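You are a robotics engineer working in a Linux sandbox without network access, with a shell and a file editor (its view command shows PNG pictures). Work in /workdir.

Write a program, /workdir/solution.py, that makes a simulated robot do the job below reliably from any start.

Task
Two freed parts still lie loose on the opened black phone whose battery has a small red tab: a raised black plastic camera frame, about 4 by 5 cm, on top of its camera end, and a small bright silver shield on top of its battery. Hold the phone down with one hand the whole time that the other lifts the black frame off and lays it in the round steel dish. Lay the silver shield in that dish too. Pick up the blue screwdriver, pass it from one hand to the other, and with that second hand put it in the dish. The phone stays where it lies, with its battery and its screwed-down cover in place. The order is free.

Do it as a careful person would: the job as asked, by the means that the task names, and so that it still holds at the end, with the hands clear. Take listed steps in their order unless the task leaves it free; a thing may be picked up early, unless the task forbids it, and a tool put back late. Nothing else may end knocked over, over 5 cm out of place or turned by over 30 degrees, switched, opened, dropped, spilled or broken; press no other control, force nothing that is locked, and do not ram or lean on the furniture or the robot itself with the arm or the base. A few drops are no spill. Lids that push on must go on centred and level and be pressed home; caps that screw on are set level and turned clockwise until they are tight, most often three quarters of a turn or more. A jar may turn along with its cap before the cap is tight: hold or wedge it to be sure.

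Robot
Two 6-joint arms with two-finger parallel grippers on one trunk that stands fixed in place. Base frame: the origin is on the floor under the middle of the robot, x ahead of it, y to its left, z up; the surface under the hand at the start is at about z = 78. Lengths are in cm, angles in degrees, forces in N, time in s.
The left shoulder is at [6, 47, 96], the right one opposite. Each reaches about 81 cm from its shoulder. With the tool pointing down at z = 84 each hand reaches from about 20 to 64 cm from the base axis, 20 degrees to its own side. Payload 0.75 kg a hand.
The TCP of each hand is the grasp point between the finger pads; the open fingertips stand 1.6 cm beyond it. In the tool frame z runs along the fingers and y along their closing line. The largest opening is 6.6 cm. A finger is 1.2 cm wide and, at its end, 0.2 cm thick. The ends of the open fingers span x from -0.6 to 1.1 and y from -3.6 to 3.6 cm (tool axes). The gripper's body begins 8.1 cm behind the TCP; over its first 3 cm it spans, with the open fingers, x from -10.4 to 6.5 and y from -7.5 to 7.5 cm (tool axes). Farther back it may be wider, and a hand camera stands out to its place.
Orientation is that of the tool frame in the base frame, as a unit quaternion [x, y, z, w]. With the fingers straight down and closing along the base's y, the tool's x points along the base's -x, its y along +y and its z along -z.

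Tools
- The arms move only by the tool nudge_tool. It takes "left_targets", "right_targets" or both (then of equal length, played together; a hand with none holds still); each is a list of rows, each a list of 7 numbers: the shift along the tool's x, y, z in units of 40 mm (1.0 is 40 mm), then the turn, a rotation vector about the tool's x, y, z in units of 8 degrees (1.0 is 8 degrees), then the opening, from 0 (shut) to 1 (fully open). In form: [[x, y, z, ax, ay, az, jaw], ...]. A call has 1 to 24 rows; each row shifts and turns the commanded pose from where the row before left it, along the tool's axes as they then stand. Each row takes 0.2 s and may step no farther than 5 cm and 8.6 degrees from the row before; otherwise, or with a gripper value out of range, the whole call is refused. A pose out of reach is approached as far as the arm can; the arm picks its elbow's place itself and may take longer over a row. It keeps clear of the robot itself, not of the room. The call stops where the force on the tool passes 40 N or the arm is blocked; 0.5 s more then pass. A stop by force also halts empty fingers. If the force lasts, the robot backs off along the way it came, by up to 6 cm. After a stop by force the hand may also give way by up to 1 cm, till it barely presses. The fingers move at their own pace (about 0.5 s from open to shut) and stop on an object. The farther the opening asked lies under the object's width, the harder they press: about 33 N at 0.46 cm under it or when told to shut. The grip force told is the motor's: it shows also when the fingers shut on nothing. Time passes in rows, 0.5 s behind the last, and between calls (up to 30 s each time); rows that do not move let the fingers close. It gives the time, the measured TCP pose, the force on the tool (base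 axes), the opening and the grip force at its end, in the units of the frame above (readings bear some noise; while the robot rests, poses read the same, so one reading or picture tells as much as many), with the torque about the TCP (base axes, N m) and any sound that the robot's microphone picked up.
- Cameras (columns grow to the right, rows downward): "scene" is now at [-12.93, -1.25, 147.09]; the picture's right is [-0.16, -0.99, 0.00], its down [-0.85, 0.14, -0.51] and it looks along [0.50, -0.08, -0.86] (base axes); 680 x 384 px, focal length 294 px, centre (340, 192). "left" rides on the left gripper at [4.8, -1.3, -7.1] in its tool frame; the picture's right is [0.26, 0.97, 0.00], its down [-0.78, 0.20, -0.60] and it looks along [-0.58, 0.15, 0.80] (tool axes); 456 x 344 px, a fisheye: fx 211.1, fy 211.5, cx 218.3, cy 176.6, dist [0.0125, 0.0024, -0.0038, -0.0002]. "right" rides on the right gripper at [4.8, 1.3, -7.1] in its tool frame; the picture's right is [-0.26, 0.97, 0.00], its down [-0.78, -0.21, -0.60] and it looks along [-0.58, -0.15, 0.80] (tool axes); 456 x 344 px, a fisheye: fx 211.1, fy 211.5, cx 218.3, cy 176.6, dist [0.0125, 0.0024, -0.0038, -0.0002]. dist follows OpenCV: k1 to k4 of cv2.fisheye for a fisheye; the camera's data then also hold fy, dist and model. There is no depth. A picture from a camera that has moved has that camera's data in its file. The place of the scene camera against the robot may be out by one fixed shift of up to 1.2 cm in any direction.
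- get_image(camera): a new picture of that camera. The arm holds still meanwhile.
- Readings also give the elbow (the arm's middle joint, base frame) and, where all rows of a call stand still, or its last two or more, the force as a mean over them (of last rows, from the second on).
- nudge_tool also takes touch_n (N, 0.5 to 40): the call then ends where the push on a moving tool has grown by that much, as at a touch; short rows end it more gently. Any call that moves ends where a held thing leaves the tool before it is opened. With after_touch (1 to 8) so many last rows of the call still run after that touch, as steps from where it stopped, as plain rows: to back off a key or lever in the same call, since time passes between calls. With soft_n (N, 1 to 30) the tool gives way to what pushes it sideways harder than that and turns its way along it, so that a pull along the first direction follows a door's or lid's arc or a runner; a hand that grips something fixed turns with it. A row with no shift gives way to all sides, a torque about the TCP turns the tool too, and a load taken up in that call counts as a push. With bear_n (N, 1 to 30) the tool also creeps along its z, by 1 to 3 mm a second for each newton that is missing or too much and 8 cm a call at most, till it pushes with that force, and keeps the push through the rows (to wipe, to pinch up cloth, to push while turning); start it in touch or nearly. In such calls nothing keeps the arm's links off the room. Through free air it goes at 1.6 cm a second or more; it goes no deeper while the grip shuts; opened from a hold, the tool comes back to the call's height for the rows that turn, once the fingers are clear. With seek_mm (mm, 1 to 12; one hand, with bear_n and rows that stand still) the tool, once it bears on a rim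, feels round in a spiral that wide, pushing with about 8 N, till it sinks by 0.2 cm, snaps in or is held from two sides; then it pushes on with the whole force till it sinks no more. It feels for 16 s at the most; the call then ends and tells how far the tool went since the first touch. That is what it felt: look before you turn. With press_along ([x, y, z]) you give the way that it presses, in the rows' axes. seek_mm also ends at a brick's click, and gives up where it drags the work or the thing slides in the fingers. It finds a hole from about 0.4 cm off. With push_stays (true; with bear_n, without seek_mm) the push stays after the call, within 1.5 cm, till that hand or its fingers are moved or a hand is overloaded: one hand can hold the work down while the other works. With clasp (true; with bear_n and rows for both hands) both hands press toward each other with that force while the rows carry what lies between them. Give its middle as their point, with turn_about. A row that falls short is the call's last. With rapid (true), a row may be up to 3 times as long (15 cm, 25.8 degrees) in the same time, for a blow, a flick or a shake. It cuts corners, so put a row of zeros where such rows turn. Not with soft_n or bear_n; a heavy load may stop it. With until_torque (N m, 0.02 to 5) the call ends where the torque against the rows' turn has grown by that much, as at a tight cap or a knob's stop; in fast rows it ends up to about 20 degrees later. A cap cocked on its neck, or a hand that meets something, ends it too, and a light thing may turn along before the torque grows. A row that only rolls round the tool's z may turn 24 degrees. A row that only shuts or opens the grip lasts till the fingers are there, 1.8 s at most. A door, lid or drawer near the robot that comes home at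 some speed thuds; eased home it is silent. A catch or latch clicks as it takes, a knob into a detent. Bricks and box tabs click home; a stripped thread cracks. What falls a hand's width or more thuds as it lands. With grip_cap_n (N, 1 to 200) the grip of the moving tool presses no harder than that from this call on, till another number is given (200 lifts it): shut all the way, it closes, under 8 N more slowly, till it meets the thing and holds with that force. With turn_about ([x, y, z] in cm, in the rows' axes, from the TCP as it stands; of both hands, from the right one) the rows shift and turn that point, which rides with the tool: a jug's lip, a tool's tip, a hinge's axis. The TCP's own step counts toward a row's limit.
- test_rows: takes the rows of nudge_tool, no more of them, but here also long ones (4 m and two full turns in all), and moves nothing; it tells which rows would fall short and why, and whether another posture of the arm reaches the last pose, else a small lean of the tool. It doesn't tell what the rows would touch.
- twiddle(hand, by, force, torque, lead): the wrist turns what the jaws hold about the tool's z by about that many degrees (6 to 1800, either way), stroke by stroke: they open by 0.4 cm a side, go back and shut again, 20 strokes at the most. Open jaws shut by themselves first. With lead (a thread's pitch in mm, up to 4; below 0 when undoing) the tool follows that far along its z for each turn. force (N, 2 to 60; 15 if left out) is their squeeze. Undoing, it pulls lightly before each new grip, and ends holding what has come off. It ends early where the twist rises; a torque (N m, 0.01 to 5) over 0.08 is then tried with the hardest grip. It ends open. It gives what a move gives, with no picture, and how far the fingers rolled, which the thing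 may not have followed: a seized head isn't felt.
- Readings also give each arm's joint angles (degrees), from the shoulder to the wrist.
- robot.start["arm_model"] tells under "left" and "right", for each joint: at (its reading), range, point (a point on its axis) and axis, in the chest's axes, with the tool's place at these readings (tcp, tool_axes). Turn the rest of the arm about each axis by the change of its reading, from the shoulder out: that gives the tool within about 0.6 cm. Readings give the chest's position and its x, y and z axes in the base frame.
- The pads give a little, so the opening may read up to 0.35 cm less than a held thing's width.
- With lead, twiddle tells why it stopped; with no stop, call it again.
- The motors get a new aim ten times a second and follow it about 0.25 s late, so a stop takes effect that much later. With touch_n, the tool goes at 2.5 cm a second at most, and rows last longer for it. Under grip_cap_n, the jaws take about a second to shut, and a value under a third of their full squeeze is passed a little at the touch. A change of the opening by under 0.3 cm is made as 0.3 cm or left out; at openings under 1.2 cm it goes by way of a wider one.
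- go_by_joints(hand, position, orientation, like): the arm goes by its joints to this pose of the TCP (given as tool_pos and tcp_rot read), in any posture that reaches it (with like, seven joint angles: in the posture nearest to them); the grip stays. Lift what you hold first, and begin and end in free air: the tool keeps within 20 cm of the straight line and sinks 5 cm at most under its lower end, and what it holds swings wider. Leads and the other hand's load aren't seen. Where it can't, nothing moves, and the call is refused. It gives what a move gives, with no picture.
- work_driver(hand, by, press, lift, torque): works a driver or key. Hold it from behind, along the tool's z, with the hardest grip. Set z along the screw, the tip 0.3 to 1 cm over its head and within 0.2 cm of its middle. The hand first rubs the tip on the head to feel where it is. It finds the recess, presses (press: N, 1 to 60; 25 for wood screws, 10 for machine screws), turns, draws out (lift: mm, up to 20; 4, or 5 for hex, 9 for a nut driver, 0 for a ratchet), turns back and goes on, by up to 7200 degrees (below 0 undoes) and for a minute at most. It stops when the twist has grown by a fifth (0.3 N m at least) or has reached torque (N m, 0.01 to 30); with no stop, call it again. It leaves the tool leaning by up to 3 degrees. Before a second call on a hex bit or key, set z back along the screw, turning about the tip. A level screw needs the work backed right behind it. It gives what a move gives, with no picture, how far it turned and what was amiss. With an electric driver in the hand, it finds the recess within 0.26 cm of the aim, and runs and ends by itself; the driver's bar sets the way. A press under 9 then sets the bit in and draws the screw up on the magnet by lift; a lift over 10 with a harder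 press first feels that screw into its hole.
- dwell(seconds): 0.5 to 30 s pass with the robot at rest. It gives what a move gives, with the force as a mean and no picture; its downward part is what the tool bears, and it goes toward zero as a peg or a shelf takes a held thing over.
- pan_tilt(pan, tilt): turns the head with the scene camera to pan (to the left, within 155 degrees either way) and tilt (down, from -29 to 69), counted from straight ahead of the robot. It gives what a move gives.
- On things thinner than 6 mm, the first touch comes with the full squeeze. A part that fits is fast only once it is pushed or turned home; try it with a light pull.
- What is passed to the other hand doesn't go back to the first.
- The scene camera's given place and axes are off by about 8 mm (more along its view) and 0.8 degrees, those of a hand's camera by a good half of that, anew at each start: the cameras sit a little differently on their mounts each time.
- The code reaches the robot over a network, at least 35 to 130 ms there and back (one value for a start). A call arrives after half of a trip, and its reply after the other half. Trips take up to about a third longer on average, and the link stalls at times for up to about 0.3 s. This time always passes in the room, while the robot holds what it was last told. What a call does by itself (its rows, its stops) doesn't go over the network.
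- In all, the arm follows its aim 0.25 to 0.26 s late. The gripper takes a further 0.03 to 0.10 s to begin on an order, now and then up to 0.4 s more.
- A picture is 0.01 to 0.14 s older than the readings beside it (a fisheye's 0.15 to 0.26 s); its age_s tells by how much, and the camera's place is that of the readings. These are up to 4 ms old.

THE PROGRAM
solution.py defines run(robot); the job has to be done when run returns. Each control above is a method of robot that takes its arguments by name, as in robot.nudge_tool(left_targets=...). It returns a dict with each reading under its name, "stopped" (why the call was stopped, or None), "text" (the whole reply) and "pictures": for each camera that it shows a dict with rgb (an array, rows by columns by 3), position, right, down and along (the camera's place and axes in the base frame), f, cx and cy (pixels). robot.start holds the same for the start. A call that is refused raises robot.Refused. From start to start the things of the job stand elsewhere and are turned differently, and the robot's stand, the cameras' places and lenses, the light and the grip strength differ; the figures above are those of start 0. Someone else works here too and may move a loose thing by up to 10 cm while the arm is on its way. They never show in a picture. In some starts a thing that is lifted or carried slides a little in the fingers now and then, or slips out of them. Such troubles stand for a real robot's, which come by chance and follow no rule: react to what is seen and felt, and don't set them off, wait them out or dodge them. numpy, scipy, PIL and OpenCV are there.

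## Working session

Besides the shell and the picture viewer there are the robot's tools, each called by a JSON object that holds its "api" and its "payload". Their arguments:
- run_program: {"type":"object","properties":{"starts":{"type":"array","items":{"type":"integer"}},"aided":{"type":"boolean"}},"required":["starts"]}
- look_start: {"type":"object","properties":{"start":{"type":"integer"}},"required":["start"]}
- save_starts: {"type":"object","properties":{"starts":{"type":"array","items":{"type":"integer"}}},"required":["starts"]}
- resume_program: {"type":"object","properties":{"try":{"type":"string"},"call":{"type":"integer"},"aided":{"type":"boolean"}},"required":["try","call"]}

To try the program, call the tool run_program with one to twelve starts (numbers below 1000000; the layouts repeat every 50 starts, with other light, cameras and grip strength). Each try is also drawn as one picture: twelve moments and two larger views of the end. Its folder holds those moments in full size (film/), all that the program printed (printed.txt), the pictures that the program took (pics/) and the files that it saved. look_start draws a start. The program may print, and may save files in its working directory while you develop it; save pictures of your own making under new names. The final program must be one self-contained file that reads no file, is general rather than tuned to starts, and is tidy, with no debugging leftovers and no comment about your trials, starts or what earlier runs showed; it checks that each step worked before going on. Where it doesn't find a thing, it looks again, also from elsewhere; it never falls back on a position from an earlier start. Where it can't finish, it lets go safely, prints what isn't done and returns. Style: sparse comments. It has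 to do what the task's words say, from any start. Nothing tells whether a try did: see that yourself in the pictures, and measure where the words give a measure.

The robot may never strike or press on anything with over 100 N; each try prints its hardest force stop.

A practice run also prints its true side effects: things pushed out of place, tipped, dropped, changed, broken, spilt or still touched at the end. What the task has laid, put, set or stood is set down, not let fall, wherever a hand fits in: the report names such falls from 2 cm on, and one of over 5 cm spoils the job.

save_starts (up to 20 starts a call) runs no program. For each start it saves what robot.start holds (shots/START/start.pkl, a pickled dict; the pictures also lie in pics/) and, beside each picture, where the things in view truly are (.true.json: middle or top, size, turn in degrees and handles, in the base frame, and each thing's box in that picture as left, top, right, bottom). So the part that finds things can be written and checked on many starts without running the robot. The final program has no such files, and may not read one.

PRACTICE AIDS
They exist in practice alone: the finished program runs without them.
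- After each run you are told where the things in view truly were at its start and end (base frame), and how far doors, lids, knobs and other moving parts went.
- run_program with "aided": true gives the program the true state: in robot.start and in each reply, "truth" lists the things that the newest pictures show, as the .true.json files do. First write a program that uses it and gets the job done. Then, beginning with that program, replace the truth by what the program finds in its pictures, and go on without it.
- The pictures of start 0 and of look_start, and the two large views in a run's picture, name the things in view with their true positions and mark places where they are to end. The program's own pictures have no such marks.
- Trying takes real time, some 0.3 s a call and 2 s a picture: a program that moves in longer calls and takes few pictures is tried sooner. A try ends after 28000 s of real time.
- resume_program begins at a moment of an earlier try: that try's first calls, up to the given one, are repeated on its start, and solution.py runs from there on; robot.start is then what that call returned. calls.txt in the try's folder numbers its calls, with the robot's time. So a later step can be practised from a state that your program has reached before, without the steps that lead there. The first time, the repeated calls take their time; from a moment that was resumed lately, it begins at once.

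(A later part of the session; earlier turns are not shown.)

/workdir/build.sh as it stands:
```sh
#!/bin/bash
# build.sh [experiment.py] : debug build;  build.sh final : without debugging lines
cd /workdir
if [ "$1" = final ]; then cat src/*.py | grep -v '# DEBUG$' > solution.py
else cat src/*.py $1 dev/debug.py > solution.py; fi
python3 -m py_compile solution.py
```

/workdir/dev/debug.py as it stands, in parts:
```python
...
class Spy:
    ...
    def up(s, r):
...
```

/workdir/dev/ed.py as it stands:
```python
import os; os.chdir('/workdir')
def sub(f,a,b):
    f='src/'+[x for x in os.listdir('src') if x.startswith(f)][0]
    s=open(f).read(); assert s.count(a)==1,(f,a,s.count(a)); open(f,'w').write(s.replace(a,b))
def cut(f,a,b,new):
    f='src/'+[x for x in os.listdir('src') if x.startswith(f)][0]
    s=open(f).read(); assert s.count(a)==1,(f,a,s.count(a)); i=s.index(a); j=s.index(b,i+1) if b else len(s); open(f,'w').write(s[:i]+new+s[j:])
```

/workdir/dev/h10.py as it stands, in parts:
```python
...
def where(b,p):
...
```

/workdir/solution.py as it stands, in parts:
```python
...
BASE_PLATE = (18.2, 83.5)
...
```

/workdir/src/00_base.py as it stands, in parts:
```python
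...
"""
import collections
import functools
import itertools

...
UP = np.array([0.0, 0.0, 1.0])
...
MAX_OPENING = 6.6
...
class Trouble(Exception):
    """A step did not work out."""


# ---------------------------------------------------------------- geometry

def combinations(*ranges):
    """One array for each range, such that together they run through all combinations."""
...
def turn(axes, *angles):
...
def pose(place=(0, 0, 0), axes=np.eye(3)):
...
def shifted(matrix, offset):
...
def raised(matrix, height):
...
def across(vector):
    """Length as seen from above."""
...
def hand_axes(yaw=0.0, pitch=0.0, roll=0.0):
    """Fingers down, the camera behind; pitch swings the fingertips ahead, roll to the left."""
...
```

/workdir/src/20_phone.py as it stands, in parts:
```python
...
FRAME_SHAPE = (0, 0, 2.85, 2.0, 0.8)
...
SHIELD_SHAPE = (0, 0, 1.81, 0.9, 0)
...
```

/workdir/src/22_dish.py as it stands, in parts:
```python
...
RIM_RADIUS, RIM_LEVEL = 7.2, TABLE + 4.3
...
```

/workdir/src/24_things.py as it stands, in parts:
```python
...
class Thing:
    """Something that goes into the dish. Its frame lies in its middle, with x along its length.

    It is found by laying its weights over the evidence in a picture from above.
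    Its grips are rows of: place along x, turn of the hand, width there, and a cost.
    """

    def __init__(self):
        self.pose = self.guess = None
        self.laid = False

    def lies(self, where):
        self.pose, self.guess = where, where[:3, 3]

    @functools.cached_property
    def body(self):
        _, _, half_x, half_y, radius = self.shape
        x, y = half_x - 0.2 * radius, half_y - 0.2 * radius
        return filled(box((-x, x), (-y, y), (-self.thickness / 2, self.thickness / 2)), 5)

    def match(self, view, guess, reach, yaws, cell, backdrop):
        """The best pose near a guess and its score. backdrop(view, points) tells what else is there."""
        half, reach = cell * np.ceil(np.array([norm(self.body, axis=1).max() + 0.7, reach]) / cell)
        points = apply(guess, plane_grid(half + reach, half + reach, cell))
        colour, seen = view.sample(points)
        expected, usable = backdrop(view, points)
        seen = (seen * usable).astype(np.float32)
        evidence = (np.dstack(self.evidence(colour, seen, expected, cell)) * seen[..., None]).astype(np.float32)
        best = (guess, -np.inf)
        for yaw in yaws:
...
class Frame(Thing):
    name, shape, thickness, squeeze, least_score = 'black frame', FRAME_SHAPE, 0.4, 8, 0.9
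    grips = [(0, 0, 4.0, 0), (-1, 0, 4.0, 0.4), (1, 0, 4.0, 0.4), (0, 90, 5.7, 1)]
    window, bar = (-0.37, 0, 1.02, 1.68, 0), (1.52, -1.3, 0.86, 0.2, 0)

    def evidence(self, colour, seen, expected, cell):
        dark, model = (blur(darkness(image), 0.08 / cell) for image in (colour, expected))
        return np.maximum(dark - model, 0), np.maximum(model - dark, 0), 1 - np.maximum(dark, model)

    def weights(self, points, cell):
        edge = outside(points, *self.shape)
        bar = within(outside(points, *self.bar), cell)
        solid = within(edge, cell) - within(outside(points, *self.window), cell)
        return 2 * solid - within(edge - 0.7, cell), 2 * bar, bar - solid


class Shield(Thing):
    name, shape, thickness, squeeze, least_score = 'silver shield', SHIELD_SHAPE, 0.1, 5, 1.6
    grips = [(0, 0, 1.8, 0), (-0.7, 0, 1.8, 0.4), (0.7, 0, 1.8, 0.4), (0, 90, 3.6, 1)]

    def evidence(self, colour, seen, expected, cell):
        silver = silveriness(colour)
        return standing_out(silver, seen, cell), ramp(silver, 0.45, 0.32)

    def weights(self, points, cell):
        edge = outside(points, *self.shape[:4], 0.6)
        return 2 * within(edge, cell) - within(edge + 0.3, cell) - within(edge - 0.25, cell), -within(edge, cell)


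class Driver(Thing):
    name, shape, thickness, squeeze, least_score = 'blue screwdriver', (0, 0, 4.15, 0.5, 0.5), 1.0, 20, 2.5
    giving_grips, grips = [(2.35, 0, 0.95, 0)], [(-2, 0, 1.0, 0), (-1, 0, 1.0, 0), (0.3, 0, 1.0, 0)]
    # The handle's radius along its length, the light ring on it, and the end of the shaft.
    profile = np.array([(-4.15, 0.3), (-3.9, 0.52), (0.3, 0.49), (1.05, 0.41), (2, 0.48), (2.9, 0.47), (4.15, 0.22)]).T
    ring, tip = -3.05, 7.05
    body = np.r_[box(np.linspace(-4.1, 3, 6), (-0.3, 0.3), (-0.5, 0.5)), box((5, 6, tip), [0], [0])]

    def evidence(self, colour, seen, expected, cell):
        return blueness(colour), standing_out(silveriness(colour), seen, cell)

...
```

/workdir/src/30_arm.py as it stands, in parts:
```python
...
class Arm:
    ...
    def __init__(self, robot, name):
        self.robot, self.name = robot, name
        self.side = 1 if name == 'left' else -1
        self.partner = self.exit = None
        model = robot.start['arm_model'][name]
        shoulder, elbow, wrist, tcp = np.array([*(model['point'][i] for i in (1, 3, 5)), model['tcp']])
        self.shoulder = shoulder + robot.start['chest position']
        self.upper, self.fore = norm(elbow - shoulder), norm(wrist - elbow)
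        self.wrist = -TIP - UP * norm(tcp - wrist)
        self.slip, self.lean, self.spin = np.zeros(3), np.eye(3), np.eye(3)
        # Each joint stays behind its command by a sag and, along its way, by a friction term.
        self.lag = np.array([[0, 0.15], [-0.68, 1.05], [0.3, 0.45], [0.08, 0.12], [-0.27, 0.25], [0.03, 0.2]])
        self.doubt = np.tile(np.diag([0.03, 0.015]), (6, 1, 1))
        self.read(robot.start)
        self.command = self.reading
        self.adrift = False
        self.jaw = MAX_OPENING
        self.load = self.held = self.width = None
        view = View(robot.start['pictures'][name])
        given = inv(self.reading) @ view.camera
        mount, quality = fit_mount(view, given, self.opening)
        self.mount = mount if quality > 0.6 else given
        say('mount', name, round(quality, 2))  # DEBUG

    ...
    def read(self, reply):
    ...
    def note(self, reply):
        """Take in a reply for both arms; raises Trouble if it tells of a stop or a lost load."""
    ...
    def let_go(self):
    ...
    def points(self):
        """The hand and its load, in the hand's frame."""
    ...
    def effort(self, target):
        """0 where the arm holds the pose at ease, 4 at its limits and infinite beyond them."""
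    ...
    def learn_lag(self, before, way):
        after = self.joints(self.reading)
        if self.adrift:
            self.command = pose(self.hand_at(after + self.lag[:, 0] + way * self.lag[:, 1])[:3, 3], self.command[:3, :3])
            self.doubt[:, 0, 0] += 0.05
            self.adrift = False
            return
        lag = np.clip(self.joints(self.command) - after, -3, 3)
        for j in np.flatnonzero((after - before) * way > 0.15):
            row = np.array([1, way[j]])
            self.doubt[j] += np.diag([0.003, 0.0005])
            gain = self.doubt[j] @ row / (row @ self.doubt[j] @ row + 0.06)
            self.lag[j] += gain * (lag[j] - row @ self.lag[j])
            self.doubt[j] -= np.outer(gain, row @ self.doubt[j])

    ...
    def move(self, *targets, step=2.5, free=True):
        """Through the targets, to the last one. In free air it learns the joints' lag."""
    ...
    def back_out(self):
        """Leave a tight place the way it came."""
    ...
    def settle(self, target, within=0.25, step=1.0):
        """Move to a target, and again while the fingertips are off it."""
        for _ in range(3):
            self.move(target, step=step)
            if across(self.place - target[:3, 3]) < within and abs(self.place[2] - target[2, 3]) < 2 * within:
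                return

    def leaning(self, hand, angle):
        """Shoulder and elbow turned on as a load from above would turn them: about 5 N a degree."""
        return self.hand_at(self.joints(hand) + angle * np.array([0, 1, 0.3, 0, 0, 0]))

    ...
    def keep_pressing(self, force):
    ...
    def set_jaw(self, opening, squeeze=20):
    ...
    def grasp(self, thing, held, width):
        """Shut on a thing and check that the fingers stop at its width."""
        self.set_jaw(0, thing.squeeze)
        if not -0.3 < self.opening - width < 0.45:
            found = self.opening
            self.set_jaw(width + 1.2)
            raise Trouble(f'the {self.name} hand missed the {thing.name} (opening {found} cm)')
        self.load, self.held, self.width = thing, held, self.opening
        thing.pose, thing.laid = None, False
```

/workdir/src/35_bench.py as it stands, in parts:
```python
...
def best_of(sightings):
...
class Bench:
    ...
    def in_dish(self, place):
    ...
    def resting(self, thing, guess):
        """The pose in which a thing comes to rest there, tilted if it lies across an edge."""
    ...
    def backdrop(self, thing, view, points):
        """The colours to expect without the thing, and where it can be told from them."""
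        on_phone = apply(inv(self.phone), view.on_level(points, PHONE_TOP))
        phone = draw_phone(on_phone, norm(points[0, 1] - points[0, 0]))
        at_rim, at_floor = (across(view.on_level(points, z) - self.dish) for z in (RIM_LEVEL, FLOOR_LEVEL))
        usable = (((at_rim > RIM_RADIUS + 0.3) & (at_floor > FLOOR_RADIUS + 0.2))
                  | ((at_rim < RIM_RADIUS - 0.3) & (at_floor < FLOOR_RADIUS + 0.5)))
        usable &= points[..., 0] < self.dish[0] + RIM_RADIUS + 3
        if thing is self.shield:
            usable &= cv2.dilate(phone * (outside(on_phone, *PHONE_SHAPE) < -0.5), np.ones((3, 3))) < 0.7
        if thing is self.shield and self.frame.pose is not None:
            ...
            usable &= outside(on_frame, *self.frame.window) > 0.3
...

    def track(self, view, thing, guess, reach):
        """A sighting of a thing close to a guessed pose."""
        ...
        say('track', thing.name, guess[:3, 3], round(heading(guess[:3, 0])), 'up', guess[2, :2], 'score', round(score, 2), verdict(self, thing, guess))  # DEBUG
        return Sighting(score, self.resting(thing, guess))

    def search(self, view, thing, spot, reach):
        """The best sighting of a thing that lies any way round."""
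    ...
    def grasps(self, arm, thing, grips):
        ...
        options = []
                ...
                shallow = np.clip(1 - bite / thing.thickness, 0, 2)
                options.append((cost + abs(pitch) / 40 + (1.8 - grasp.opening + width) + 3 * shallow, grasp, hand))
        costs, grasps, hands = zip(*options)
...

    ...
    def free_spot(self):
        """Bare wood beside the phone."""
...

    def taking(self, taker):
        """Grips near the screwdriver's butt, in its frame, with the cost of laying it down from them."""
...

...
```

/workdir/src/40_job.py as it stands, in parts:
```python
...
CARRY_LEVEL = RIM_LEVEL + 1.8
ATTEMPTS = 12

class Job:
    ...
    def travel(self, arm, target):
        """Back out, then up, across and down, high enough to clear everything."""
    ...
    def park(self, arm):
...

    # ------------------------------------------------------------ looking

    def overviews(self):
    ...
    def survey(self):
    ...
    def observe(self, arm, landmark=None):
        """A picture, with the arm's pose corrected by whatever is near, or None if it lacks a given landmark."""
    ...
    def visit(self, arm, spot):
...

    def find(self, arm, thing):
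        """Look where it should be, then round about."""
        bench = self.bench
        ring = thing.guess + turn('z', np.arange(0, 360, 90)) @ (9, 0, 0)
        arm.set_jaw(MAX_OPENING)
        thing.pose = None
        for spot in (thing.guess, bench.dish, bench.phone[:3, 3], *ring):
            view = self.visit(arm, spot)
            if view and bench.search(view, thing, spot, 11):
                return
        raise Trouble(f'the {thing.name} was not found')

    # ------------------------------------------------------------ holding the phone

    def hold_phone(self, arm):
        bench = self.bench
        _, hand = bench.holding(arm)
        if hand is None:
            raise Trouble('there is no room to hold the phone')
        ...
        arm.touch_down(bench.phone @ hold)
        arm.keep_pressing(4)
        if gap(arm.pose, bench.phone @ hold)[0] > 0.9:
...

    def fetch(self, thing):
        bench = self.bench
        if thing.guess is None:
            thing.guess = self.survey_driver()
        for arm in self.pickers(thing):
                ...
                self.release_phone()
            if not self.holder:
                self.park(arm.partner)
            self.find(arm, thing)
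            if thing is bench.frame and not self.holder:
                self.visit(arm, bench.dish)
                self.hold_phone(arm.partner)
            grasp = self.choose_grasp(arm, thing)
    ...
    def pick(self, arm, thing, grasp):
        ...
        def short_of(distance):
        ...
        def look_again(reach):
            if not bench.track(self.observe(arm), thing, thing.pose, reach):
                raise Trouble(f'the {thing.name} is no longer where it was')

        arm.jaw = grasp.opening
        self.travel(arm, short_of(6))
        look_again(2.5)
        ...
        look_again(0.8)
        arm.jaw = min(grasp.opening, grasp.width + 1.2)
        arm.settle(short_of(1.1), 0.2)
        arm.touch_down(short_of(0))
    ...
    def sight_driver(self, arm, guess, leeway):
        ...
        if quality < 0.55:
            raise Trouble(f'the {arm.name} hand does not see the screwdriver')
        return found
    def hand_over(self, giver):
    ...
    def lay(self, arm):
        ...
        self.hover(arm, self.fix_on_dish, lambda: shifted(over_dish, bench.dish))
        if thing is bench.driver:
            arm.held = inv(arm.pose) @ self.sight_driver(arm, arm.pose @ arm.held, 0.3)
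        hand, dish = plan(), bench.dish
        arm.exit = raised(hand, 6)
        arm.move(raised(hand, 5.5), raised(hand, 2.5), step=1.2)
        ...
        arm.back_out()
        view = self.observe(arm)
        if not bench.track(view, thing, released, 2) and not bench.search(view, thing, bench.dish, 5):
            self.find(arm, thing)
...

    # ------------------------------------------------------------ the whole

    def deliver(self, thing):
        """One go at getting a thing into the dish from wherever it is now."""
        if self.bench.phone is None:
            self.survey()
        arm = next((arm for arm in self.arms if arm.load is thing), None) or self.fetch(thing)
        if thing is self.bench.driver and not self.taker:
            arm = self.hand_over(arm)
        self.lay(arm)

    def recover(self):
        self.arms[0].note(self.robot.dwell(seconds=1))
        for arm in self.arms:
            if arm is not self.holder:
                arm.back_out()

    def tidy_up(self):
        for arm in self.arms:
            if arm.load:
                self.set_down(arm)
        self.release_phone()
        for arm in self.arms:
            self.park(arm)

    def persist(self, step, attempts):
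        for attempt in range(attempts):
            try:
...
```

```bash
cd /workdir && python3 - <<'EOF'
exec(open('/workdir/dev/ed.py').read())
sub('00',"import collections\n","import collections\nimport contextlib\n")
# things
sub('24',"""    Its grips are rows of: place along x, turn of the hand, width there, and a cost.
    \"\"\"

    def __init__(self):
        self.pose = self.guess = None
        self.laid = False

    def lies(self, where):
        self.pose, self.guess = where, where[:3, 3]
""","""    Its grips are rows of: place along x, turn of the hand, width there, and a cost.
    \"\"\"
    allowance_on_steel = 0

    def __init__(self):
        self.pose = self.guess = None
        self.laid = False
        self.tried = collections.Counter()

    def lies(self, where):
        self.pose, self.guess = where, where[:3, 3]

    def spotted(self, sighting):
        \"\"\"Take a sighting for the thing's pose, if it is good enough.\"\"\"
        if sighting.score > self.least_score:
            self.lies(sighting.pose)
        return sighting.score > self.least_score
""")
sub('24',"""    name, shape, thickness, squeeze, least_score = 'black frame', FRAME_SHAPE, 0.4, 8, 0.9
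""","""    name, shape, thickness, squeeze = 'black frame', FRAME_SHAPE, 0.4, 8
    least_score, sure_score = 0.9, 1.7
""")
sub('24',"""    name, shape, thickness, squeeze, least_score = 'silver shield', SHIELD_SHAPE, 0.1, 5, 1.6
""","""    name, shape, thickness, squeeze = 'silver shield', SHIELD_SHAPE, 0.1, 6
    least_score, sure_score, allowance_on_steel = 2.1, 3.2, 0.8
""")
sub('24',"""    name, shape, thickness, squeeze, least_score = 'blue screwdriver', (0, 0, 4.15, 0.5, 0.5), 1.0, 20, 2.5
""","""    name, shape, thickness, squeeze = 'blue screwdriver', (0, 0, 4.15, 0.5, 0.5), 1.0, 20
    least_score, sure_score = 2.5, 5
""")
# bench
sub('35',"        usable &= points[..., 0] < self.dish[0] + RIM_RADIUS + 3\n",
"        if thing is not self.driver:\n            usable &= (BASE_PLATE[0] + 3 < points[..., 0]) & (points[..., 0] < self.dish[0] + RIM_RADIUS + 3)\n")
sub('35',"        return Sighting(score, self.resting(thing, guess))","        return Sighting(score + thing.allowance_on_steel * self.in_dish(guess[:3, 3]), self.resting(thing, guess))")
sub('35',"""                options.append((cost + abs(pitch) / 40 + (1.8 - grasp.opening + width) + 3 * shallow, grasp, hand))""",
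"""                tight = 1.8 + width - grasp.opening
                options.append((cost + abs(pitch) / 40 + tight + 3 * shallow + thing.tried[x, yaw] / 2, grasp, hand))""")
sub('35',"""    def taking(self, taker):""","""    def leaving(self, arm):
        \"\"\"The hand's pose for setting its load down on the bare bench.\"\"\"
        axes = hand_axes(*combinations(np.arange(-90, 91, 15), np.arange(-30, 56, 5)))
        height = -(axes[:, 2] @ (arm.points() - arm.held[:3, 3]).T).min(1)
        hands = pose(self.free_spot() + height[:, None] * UP - axes @ arm.held[:3, 3], axes)
        return hands[np.argmin(arm.effort(hands) + height)]

    def taking(self, taker):""")
# arm
cut('30',"        for _ in range(3):\n            self.move(target, step=step)","    def leaning(","""        aim = target
        for attempt in range(4):
            self.move(aim, step=step)
            error = self.place - target[:3, 3]
            if across(error) < within and abs(error[2]) < 2 * within:
                return
            if attempt:
                aim = shifted(aim, -0.8 * error)

""")
sub('30',"""        self.set_jaw(0, thing.squeeze)
        if not""","""        with contextlib.suppress(Trouble):
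            self.set_jaw(0, thing.squeeze)
        if not""")
sub('30',"""        self.load, self.held, self.width = thing, held, self.opening
        thing.pose, thing.laid = None, False
""","""        self.load, self.held, self.width, self.setbacks = thing, held, self.opening, 0
        thing.pose = None
        thing.tried.clear()
""")
sub('30',"        self.load = self.held = self.width = None\n","        self.load = self.held = self.width = None\n        self.setbacks = 0\n")
sub('30',"""        for j in np.flatnonzero((after - before) * way > 0.15):""","""        stuck = (lag - self.lag[:, 0]) * way > self.lag[:, 1] + 0.2
        for j in np.flatnonzero(((after - before) * way > 0.15) | stuck & (way != 0)):""")
# job
cut('40',"    def find(self, arm, thing):","    # ------------------------------------------------------------ holding the phone",'''    def find(self, arm, thing):
        """Look where it should be, then round about until it is seen beyond doubt."""
        bench, guess = self.bench, thing.guess
        spots = [guess, bench.dish, bench.phone[:3, 3], *(guess + turn('z', np.arange(0, 360, 90)) @ (9, 0, 0))]
        arm.set_jaw(MAX_OPENING)
        thing.pose, sightings = None, []
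        for spot in sorted(spots, key=lambda spot: across(spot - guess)):
            view = self.visit(arm, spot)
            if view:
                sightings.append(bench.search(view, thing, spot, 7.5))
                if sightings[-1].score > thing.sure_score:
                    break
        if not thing.spotted(best_of(sightings)):
            if thing is bench.driver:
                thing.guess = None
            raise Trouble(f'the {thing.name} was not found')

''')
sub('40',"""    def fetch(self, thing):
        bench = self.bench
""","""    def fetch(self, thing):
        \"\"\"Find a thing and pick it up. Gives the arm that holds it, or None if it has fallen into the dish.\"\"\"
        bench = self.bench
""")
sub('40',"""            self.find(arm, thing)
            if thing is bench.frame and not self.holder:""","""            self.find(arm, thing)
            if bench.in_dish(thing.guess) and (self.taker or thing is not bench.driver):
                return None
            if thing is bench.frame and not self.holder:""")
sub('40',"""            if not bench.track(self.observe(arm), thing, thing.pose, reach):""","""            if not thing.spotted(bench.track(self.observe(arm), thing, thing.pose, reach)):""")
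sub('40',"""        arm.jaw = grasp.opening
        self.travel""","""        thing.tried[grasp.x, grasp.yaw % 180] += 1
        arm.jaw = grasp.opening
        self.travel""")
sub('40',"grasp.width + 1.2)\n        arm.settle(short_of(1.1), 0.2)","grasp.width + thing.play)\n        arm.settle(short_of(1.1), 0.2)")
sub('24',"name, shape, thickness, squeeze = 'black frame', FRAME_SHAPE, 0.4, 8","name, shape, thickness, squeeze, play = 'black frame', FRAME_SHAPE, 0.4, 8, 1.2")
sub('24',"name, shape, thickness, squeeze = 'silver shield', SHIELD_SHAPE, 0.1, 6","name, shape, thickness, squeeze, play = 'silver shield', SHIELD_SHAPE, 0.1, 6, 0.9")
sub('24',"name, shape, thickness, squeeze = 'blue screwdriver', (0, 0, 4.15, 0.5, 0.5), 1.0, 20","name, shape, thickness, squeeze, play = 'blue screwdriver', (0, 0, 4.15, 0.5, 0.5), 1.0, 20, 1.5")
sub('40',"""        if thing is bench.driver:
            arm.held = inv(arm.pose) @ self.sight_driver(arm, arm.pose @ arm.held, 0.3)
""","""        if thing is bench.driver:
            with contextlib.suppress(Unseen):
                arm.held = inv(arm.pose) @ self.sight_driver(arm, arm.pose @ arm.held, 0.5)
""")
sub('40',"raise Trouble(f'the {arm.name} hand does not see the screwdriver')","raise Unseen(f'the {arm.name} hand does not see the screwdriver')")
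sub('00','''    """A step did not work out."""
''','''    """A step did not work out."""


class Unseen(Trouble):
    """A picture does not show what it should."""
''')
cut('40',"        view = self.observe(arm)\n        if not bench.track(view, thing, released, 2)","    # ------------------------------------------------------------ the whole",'''        if not thing.spotted(bench.track(self.observe(arm), thing, released, 2)):
            self.find(arm, thing)
        if not bench.in_dish(thing.guess):
            raise Trouble(f'the {thing.name} is not in the dish')

    def set_down(self, arm):
        """Leave a load on the bare bench."""
        hand = self.bench.leaving(arm)
        self.park(arm.partner) if arm.partner is not self.holder else None
        self.travel(arm, raised(hand, 2))
        arm.move(hand, step=0.3, free=False)
        arm.let_go()
        arm.set_jaw(arm.width + 1.5)

''')
cut('40',"    def deliver(self, thing):","    def tidy_up(self):",'''    def deliver(self, thing):
        """One go at getting a thing into the dish from wherever it is now."""
        if self.bench.phone is None:
            self.survey()
        arm = next((arm for arm in self.arms if arm.load is thing), None) or self.fetch(thing)
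        if arm and thing is self.bench.driver and not self.taker:
            self.lay(self.hand_over(arm))
        elif arm:
            self.lay(arm)
        thing.laid = True

    def recover(self):
        """Get clear after a setback, and give up a grip that keeps leading to one."""
        self.arms[0].note(self.robot.dwell(seconds=1))
        for arm in self.arms:
            if arm is self.holder:
                arm.keep_pressing(HOLDING_FORCE)
            else:
                arm.back_out()
        for arm in self.arms:
            arm.setbacks += 1
            if arm.load and arm.setbacks > 3:
                self.set_down(arm)

''')
sub('40',"""        self.park(arm.partner) if arm.partner is not self.holder else None
""","""        self.make_room(arm)
""")
sub('40',"""            if not self.holder:
                self.park(arm.partner)
            self.find""","""            self.make_room(arm)
            self.find""")
sub('40',"""    # ------------------------------------------------------------ looking
""","""    def make_room(self, arm):
        if arm.partner is not self.holder:
            self.park(arm.partner)

    # ------------------------------------------------------------ looking
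""")
sub('40',"arm.keep_pressing(4)","arm.keep_pressing(HOLDING_FORCE)")
sub('40',"ATTEMPTS = 12","HOLDING_FORCE = 4\nATTEMPTS = 14")
EOF
./build.sh
```

```text
(no output)
```

{"api": "run_program", "payload": {"starts": [6,12,1,3,5,9], "aided": true}}

```text
start 6: the program ran to its end; ended at 245 s after 151 calls; force stops 0; side effects: none; picture: runs/028_start6/film.png
truly, at the start (base frame, cm): opened phone middle [41.0, 10.0, 78.4], turned -90.0 degrees; camera frame middle [45.9, 9.5, 78.9], turned -90.0 degrees; steel parts dish middle [60.0, 4.7, 80.1], turned 101.0 degrees; shield can middle [39.5, 10.0, 78.8], turned -90.0 degrees; blue screwdriver middle [43.1, -8.5, 78.5], turned -52.0 degrees; phone battery middle [40.1, 10.0, 78.5], turned -90.0 degrees; board cover middle [46.1, 10.0, 78.6], turned -90.0 degrees
truly, at the end (base frame, cm): opened phone middle [40.8, 9.6, 78.4], turned -88.0 degrees; camera frame middle [58.3, 5.6, 78.6], turned -118.0 degrees; steel parts dish middle [59.9, 4.8, 80.1], turned 101.0 degrees; shield can middle [62.4, 7.4, 78.5], turned 45.0 degrees; blue screwdriver middle [61.6, 5.3, 79.4], turned 60.0 degrees; phone battery middle [39.9, 9.5, 78.5], turned -88.0 degrees; board cover middle [45.9, 9.7, 78.6], turned -88.0 degrees; phone screw middle [44.6, 6.6, 78.6], turned -88.0 degrees; phone screw middle [47.6, 6.7, 78.6], turned -88.0 degrees
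truly, parts that move: heater knob turns from 0 (shut) to 120 (open) degrees: 0 at the start, 0 to 0 on the way, 0 at the end; charger switch turns from -9 (shut) to 9 (open) degrees: -9 at the start, -9 to -9 on the way, -9 at the end; phone power button slides from 0 (shut) to 1 (open) mm: -0 at the start, -0 to -0 on the way, -0 at the end
Trouble: the black frame slipped out of the left hand.
Trouble: the silver shield slipped out of the left hand.
All three things lie in the dish.

start 12: the program ran to its end; ended at 287 s after 187 calls; force stops 0; side effects: none; picture: runs/028_start12/film.png
truly, at the start (base frame, cm): opened phone middle [36.0, 0.0, 78.4], turned -90.0 degrees; camera frame middle [40.9, -0.5, 78.9], turned -90.0 degrees; steel parts dish middle [58.6, -5.8, 80.1], turned -116.0 degrees; shield can middle [34.5, 0.0, 78.8], turned -90.0 degrees; blue screwdriver middle [43.3, -16.5, 78.5], turned 168.0 degrees; phone battery middle [35.1, 0.0, 78.5], turned -90.0 degrees; board cover middle [41.1, 0.0, 78.6], turned -90.0 degrees; usb plug middle [71.1, 10.0, 79.1], turned -90.0 degrees; charger switch middle [74.8, 10.0, 82.0], turned to -9.0 degrees (shut -9.0, open 9.0)
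truly, at the end (base frame, cm): opened phone middle [36.1, -0.1, 78.4], turned -90.0 degrees; camera frame middle [56.3, -7.1, 78.6], turned -52.0 degrees; steel parts dish middle [58.4, -5.7, 80.1], turned -116.0 degrees; blue screwdriver middle [58.2, -5.9, 79.3], turned 49.0 degrees; phone battery middle [35.2, -0.1, 78.5], turned -90.0 degrees; board cover middle [41.2, -0.1, 78.6], turned -90.0 degrees
truly, parts that move: charger switch turns from -9 (shut) to 9 (open) degrees: -9 at the start, -9 to -9 on the way, -9 at the end; phone power button slides from 0 (shut) to 1 (open) mm: -0 at the start, -0 to -0 on the way, -0 at the end; heater knob turns from 0 (shut) to 120 (open) degrees: 0 at the start, 0 to 0 on the way, 0 at the end
Trouble: the silver shield slipped out of the right hand.
All three things lie in the dish.

start 1: the program ran to its end; ended at 257 s after 158 calls; force stops 0; side effects: none; picture: runs/028_start1/film.png
truly, at the start (base frame, cm): opened phone middle [41.0, 5.0, 78.4], turned -90.0 degrees; camera frame middle [45.9, 4.5, 78.9], turned -90.0 degrees; steel parts dish middle [62.0, 6.2, 80.1], turned -87.0 degrees; shield can middle [39.5, 5.0, 78.8], turned -90.0 degrees; blue screwdriver middle [52.6, -10.6, 78.5], turned -8.0 degrees; phone battery middle [40.1, 5.0, 78.5], turned -90.0 degrees; board cover middle [46.1, 5.0, 78.6], turned -90.0 degrees; usb plug middle [76.1, 15.0, 79.1], turned -90.0 degrees
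truly, at the end (base frame, cm): opened phone middle [41.3, 4.7, 78.4], turned -89.0 degrees; camera frame middle [59.5, 8.1, 78.6], turned -130.0 degrees; steel parts dish middle [61.7, 6.3, 80.1], turned -89.0 degrees; shield can middle [60.6, 3.0, 78.5], turned -123.0 degrees; blue screwdriver middle [61.1, 4.2, 79.0], turned 178.0 degrees; phone battery middle [40.4, 4.7, 78.5], turned -89.0 degrees; board cover middle [46.4, 4.8, 78.6], turned -89.0 degrees; phone screw middle [47.9, 1.7, 78.6], turned -89.0 degrees
truly, parts that move: charger switch turns from -9 (shut) to 9 (open) degrees: -9 at the start, -9 to -9 on the way, -9 at the end; phone power button slides from 0 (shut) to 1 (open) mm: -0 at the start, -0 to -0 on the way, -0 at the end
All three things lie in the dish.

start 3: the program ran to its end; ended at 273 s after 166 calls; force stops 0; side effects: none; picture: runs/028_start3/film.png
truly, at the start (base frame, cm): opened phone middle [36.0, 10.0, 78.4], turned -90.0 degrees; camera frame middle [40.9, 9.5, 78.9], turned -90.0 degrees; steel parts dish middle [60.4, 5.6, 80.1], turned -67.0 degrees; shield can middle [34.5, 10.0, 78.8], turned -90.0 degrees; blue screwdriver middle [29.8, -6.5, 78.5], turned -84.0 degrees; phone battery middle [35.1, 10.0, 78.5], turned -90.0 degrees; board cover middle [41.1, 10.0, 78.6], turned -90.0 degrees
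truly, at the end (base frame, cm): opened phone middle [36.2, 9.7, 78.4], turned -91.0 degrees; camera frame middle [58.3, 7.0, 78.6], turned -126.0 degrees; steel parts dish middle [60.3, 5.8, 80.1], turned -66.0 degrees; shield can middle [56.6, 7.4, 78.9], turned -39.0 degrees; blue screwdriver middle [62.5, 7.0, 78.9], turned 30.0 degrees; phone battery middle [35.3, 9.8, 78.5], turned -91.0 degrees; board cover middle [41.3, 9.7, 78.6], turned -91.0 degrees
truly, parts that move: charger switch turns from -9 (shut) to 9 (open) degrees: -9 at the start, -9 to -9 on the way, -9 at the end; heater knob turns from 0 (shut) to 120 (open) degrees: 0 at the start, 0 to 0 on the way, 0 at the end; phone power button slides from 0 (shut) to 1 (open) mm: -0 at the start, -0 to -0 on the way, -0 at the end
Trouble: the silver shield slipped out of the left hand.
All three things lie in the dish.

start 5: the program ran to its end; ended at 244 s after 155 calls; force stops 0; side effects: none; picture: runs/028_start5/film.png
truly, at the start (base frame, cm): opened phone middle [36.0, 5.0, 78.4], turned -90.0 degrees; camera frame middle [40.9, 4.5, 78.9], turned -90.0 degrees; steel parts dish middle [57.2, 5.4, 80.1], turned -105.0 degrees; shield can middle [34.5, 5.0, 78.8], turned -90.0 degrees; blue screwdriver middle [44.7, -8.2, 78.5], turned 11.0 degrees; phone battery middle [35.1, 5.0, 78.5], turned -90.0 degrees; board cover middle [41.1, 5.0, 78.6], turned -90.0 degrees; small plastic cup middle [70.5, -16.0, 80.0], turned -90.0 degrees
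truly, at the end (base frame, cm): opened phone middle [36.2, 4.7, 78.4], turned -90.0 degrees; camera frame middle [55.1, 7.0, 78.6], turned -128.0 degrees; steel parts dish middle [57.0, 5.6, 80.1], turned -104.0 degrees; shield can middle [59.9, 7.0, 78.5], turned 176.0 degrees; blue screwdriver middle [59.1, 6.7, 79.0], turned 31.0 degrees; phone battery middle [35.3, 4.7, 78.5], turned -90.0 degrees; board cover middle [41.3, 4.8, 78.6], turned -90.0 degrees; phone screw middle [39.8, 1.7, 78.6], turned -90.0 degrees
truly, parts that move: phone power button slides from 0 (shut) to 1 (open) mm: -0 at the start, -0 to -0 on the way, -0 at the end; charger switch turns from -9 (shut) to 9 (open) degrees: -9 at the start, -9 to -9 on the way, -9 at the end
All three things lie in the dish.

start 9: the program ran to its end; ended at 309 s after 189 calls; force stops 0; side effects: none; picture: runs/028_start9/film.png
truly, at the start (base frame, cm): opened phone middle [36.0, 5.0, 78.4], turned -90.0 degrees; camera frame middle [40.9, 4.5, 78.9], turned -90.0 degrees; steel parts dish middle [55.9, 2.1, 80.1], turned -39.0 degrees; shield can middle [34.5, 5.0, 78.8], turned -90.0 degrees; blue screwdriver middle [34.7, -10.1, 78.5], turned -94.0 degrees; phone battery middle [35.1, 5.0, 78.5], turned -90.0 degrees; board cover middle [41.1, 5.0, 78.6], turned -90.0 degrees; small plastic cup middle [70.5, -16.0, 80.0], turned -90.0 degrees
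truly, at the end (base frame, cm): opened phone middle [35.9, 4.6, 78.4], turned -90.0 degrees; camera frame middle [53.4, 3.6, 78.6], turned -122.0 degrees; steel parts dish middle [55.6, 2.4, 80.1], turned -37.0 degrees; shield can middle [52.2, 4.6, 78.9], turned -157.0 degrees; blue screwdriver middle [57.9, 3.8, 78.9], turned 122.0 degrees; phone battery middle [35.0, 4.6, 78.5], turned -90.0 degrees; board cover middle [41.0, 4.6, 78.6], turned -90.0 degrees; phone screw middle [42.5, 1.5, 78.6], turned -90.0 degrees
truly, parts that move: charger switch turns from -9 (shut) to 9 (open) degrees: -9 at the start, -9 to -9 on the way, -9 at the end; phone power button slides from 0 (shut) to 1 (open) mm: -0 at the start, -0 to -0 on the way, -0 at the end; heater knob turns from 0 (shut) to 120 (open) degrees: 0 at the start, 0 to 0 on the way, 0 at the end
Trouble: the black frame slipped out of the left hand.
Trouble: the silver shield slipped out of the left hand.
All three things lie in the dish.
```

```bash
cd /workdir; grep -n -A32 "TROUBLE" runs/028_start12/log.txt | grep -v "phone quality\|pic " | cut -c1-170 | head -60; python3 - <<'EOF'
import pickle
K=pickle.load(open('/workdir/runs/028_start12/kept.pkl','rb'))
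p=None
for i,k in enumerate(K):
    t=k['truth']; c=(t['shield can']['centre'],t['shield can']['tilt'],t['steel parts dish']['centre'])
    if c!=p: print(i,c)
    p=c
EOF
```

```text
108: 79 TROUBLE the silver shield slipped out of the right hand
109- 81 jaw right 6.6 6.56
110- 82 move right to [55.1  -7.56 85.  ] off [-0.29 -0.11 -0.11] 0.7 F [18.83 15.72 -4.25] w 6.56 effort 0.0
112- 84 dish quality 0.86 0.96 dz -0.29 [ 0.14  1.39 -0.07]
113- 84 fix right slip [-0.06  0.2  -0.18] dish [58.16 -6.13 82.3 ]
114- 84 track silver shield [59.21 -5.72 78.56] 119 up [0.01 0.28] score 1.85 ERR [ 0.25  0.21 -0.24] yaw 5 (tilt 14)
115- 84 track silver shield [59.21 -5.72 78.56] -61 up [-0.01 -0.28] score 1.85 ERR [ 0.25  0.21 -0.24] yaw 185 (tilt 14)
116- 85 move right to [56.69 -7.29 85.  ] off [0.17 0.09 0.46] 0.4 F [-16.84 -12.51   0.45] w 6.56 effort 0.06
118- 87 dish quality 0.87 0.92 dz -0.01 [-0.15 -0.08  0.09]
119- 87 fix right slip [-0.06  0.2  -0.18] dish [58.25 -6.16 82.3 ]
120- 87 track silver shield [ 57.14 -11.04  79.01] 174 up [0.21 0.36] score 1.99 ERR [-1.91 -5.08  0.21] yaw 61 (tilt 14)
121- 87 track silver shield [ 57.24 -11.07  78.96] -3 up [-0.17 -0.36] score 2.11 ERR [-1.82 -5.11  0.16] yaw 244 (tilt 14)
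122- 88 move right to [55.23  1.29 85.  ] off [ 0.   -0.06  0.48] 0.4 F [-14.95 -14.49   2.6 ] w 6.56 effort 0.34
124- 90 dish quality 0.83 0.83 dz 0.07 [-0.09 -0.15  0.08]
125- 90 fix right slip [-0.06  0.2  -0.11] dish [58.34 -6.02 82.3 ]
126- 90 track silver shield [61.77 -4.81 78.25] 109 up [0. 0.] score 1.22 ERR [ 2.63  1.01 -0.55] yaw -4 (tilt 14)
127- 90 track silver shield [61.77 -4.81 78.25] -71 up [0. 0.] score 1.22 ERR [ 2.63  1.01 -0.55] yaw 175 (tilt 14)
128- 91 move right to [46.23 -7.71 85.  ] off [-0.11  0.    0.12] 0.3 F [16.81 15.68 -4.16] w 6.56 effort 0.01
132- 93 track silver shield [40.99 -2.97 78.75] 0 up [0. 0.] score 1.61 ERR [-18.37   2.76  -0.05] yaw 247 (tilt 14)
133- 93 track silver shield [40.99 -2.97 78.75] 180 up [0. 0.] score 1.61 ERR [-18.37   2.76  -0.05] yaw 67 (tilt 14)
134- 94 move right to [ 54.96 -16.37  85.  ] off [-0.04 -0.09  0.27] 0.3 F [-14.55  -8.92   1.04] w 6.56 effort 0.0
136- 96 dish quality 0.85 0.84 dz -0.15 [ 1.33  0.44 -0.36]
137- 96 fix right slip [-0.06  0.2  -0.26] dish [57.96 -6.38 82.3 ]
138- 96 track silver shield [62.15 -8.84 78.48] 59 up [-0.1  -0.05] score 1.49 ERR [ 3.39 -2.66 -0.32] yaw -54 (tilt 14)
139- 96 track silver shield [61.99 -8.99 78.49] -119 up [-0.    0.24] score 1.52 ERR [ 3.22 -2.81 -0.31] yaw 128 (tilt 14)
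140- 97 move right to [61.53 -9.13 85.  ] off [-0.07  0.12  0.24] 0.5 F [-16.99 -11.65   2.24] w 6.56 effort 0.29
0 ([34.5, 0.0, 78.8], 0, [58.6, -5.8, 80.1])
6 ([34.6, -0.1, 78.8], 0, [58.6, -5.8, 80.1])
18 ([59.4, -5.6, 78.8], 14, [58.6, -5.8, 80.1])
39 ([59.8, -5.2, 78.5], 0, [58.4, -5.7, 80.1])
```

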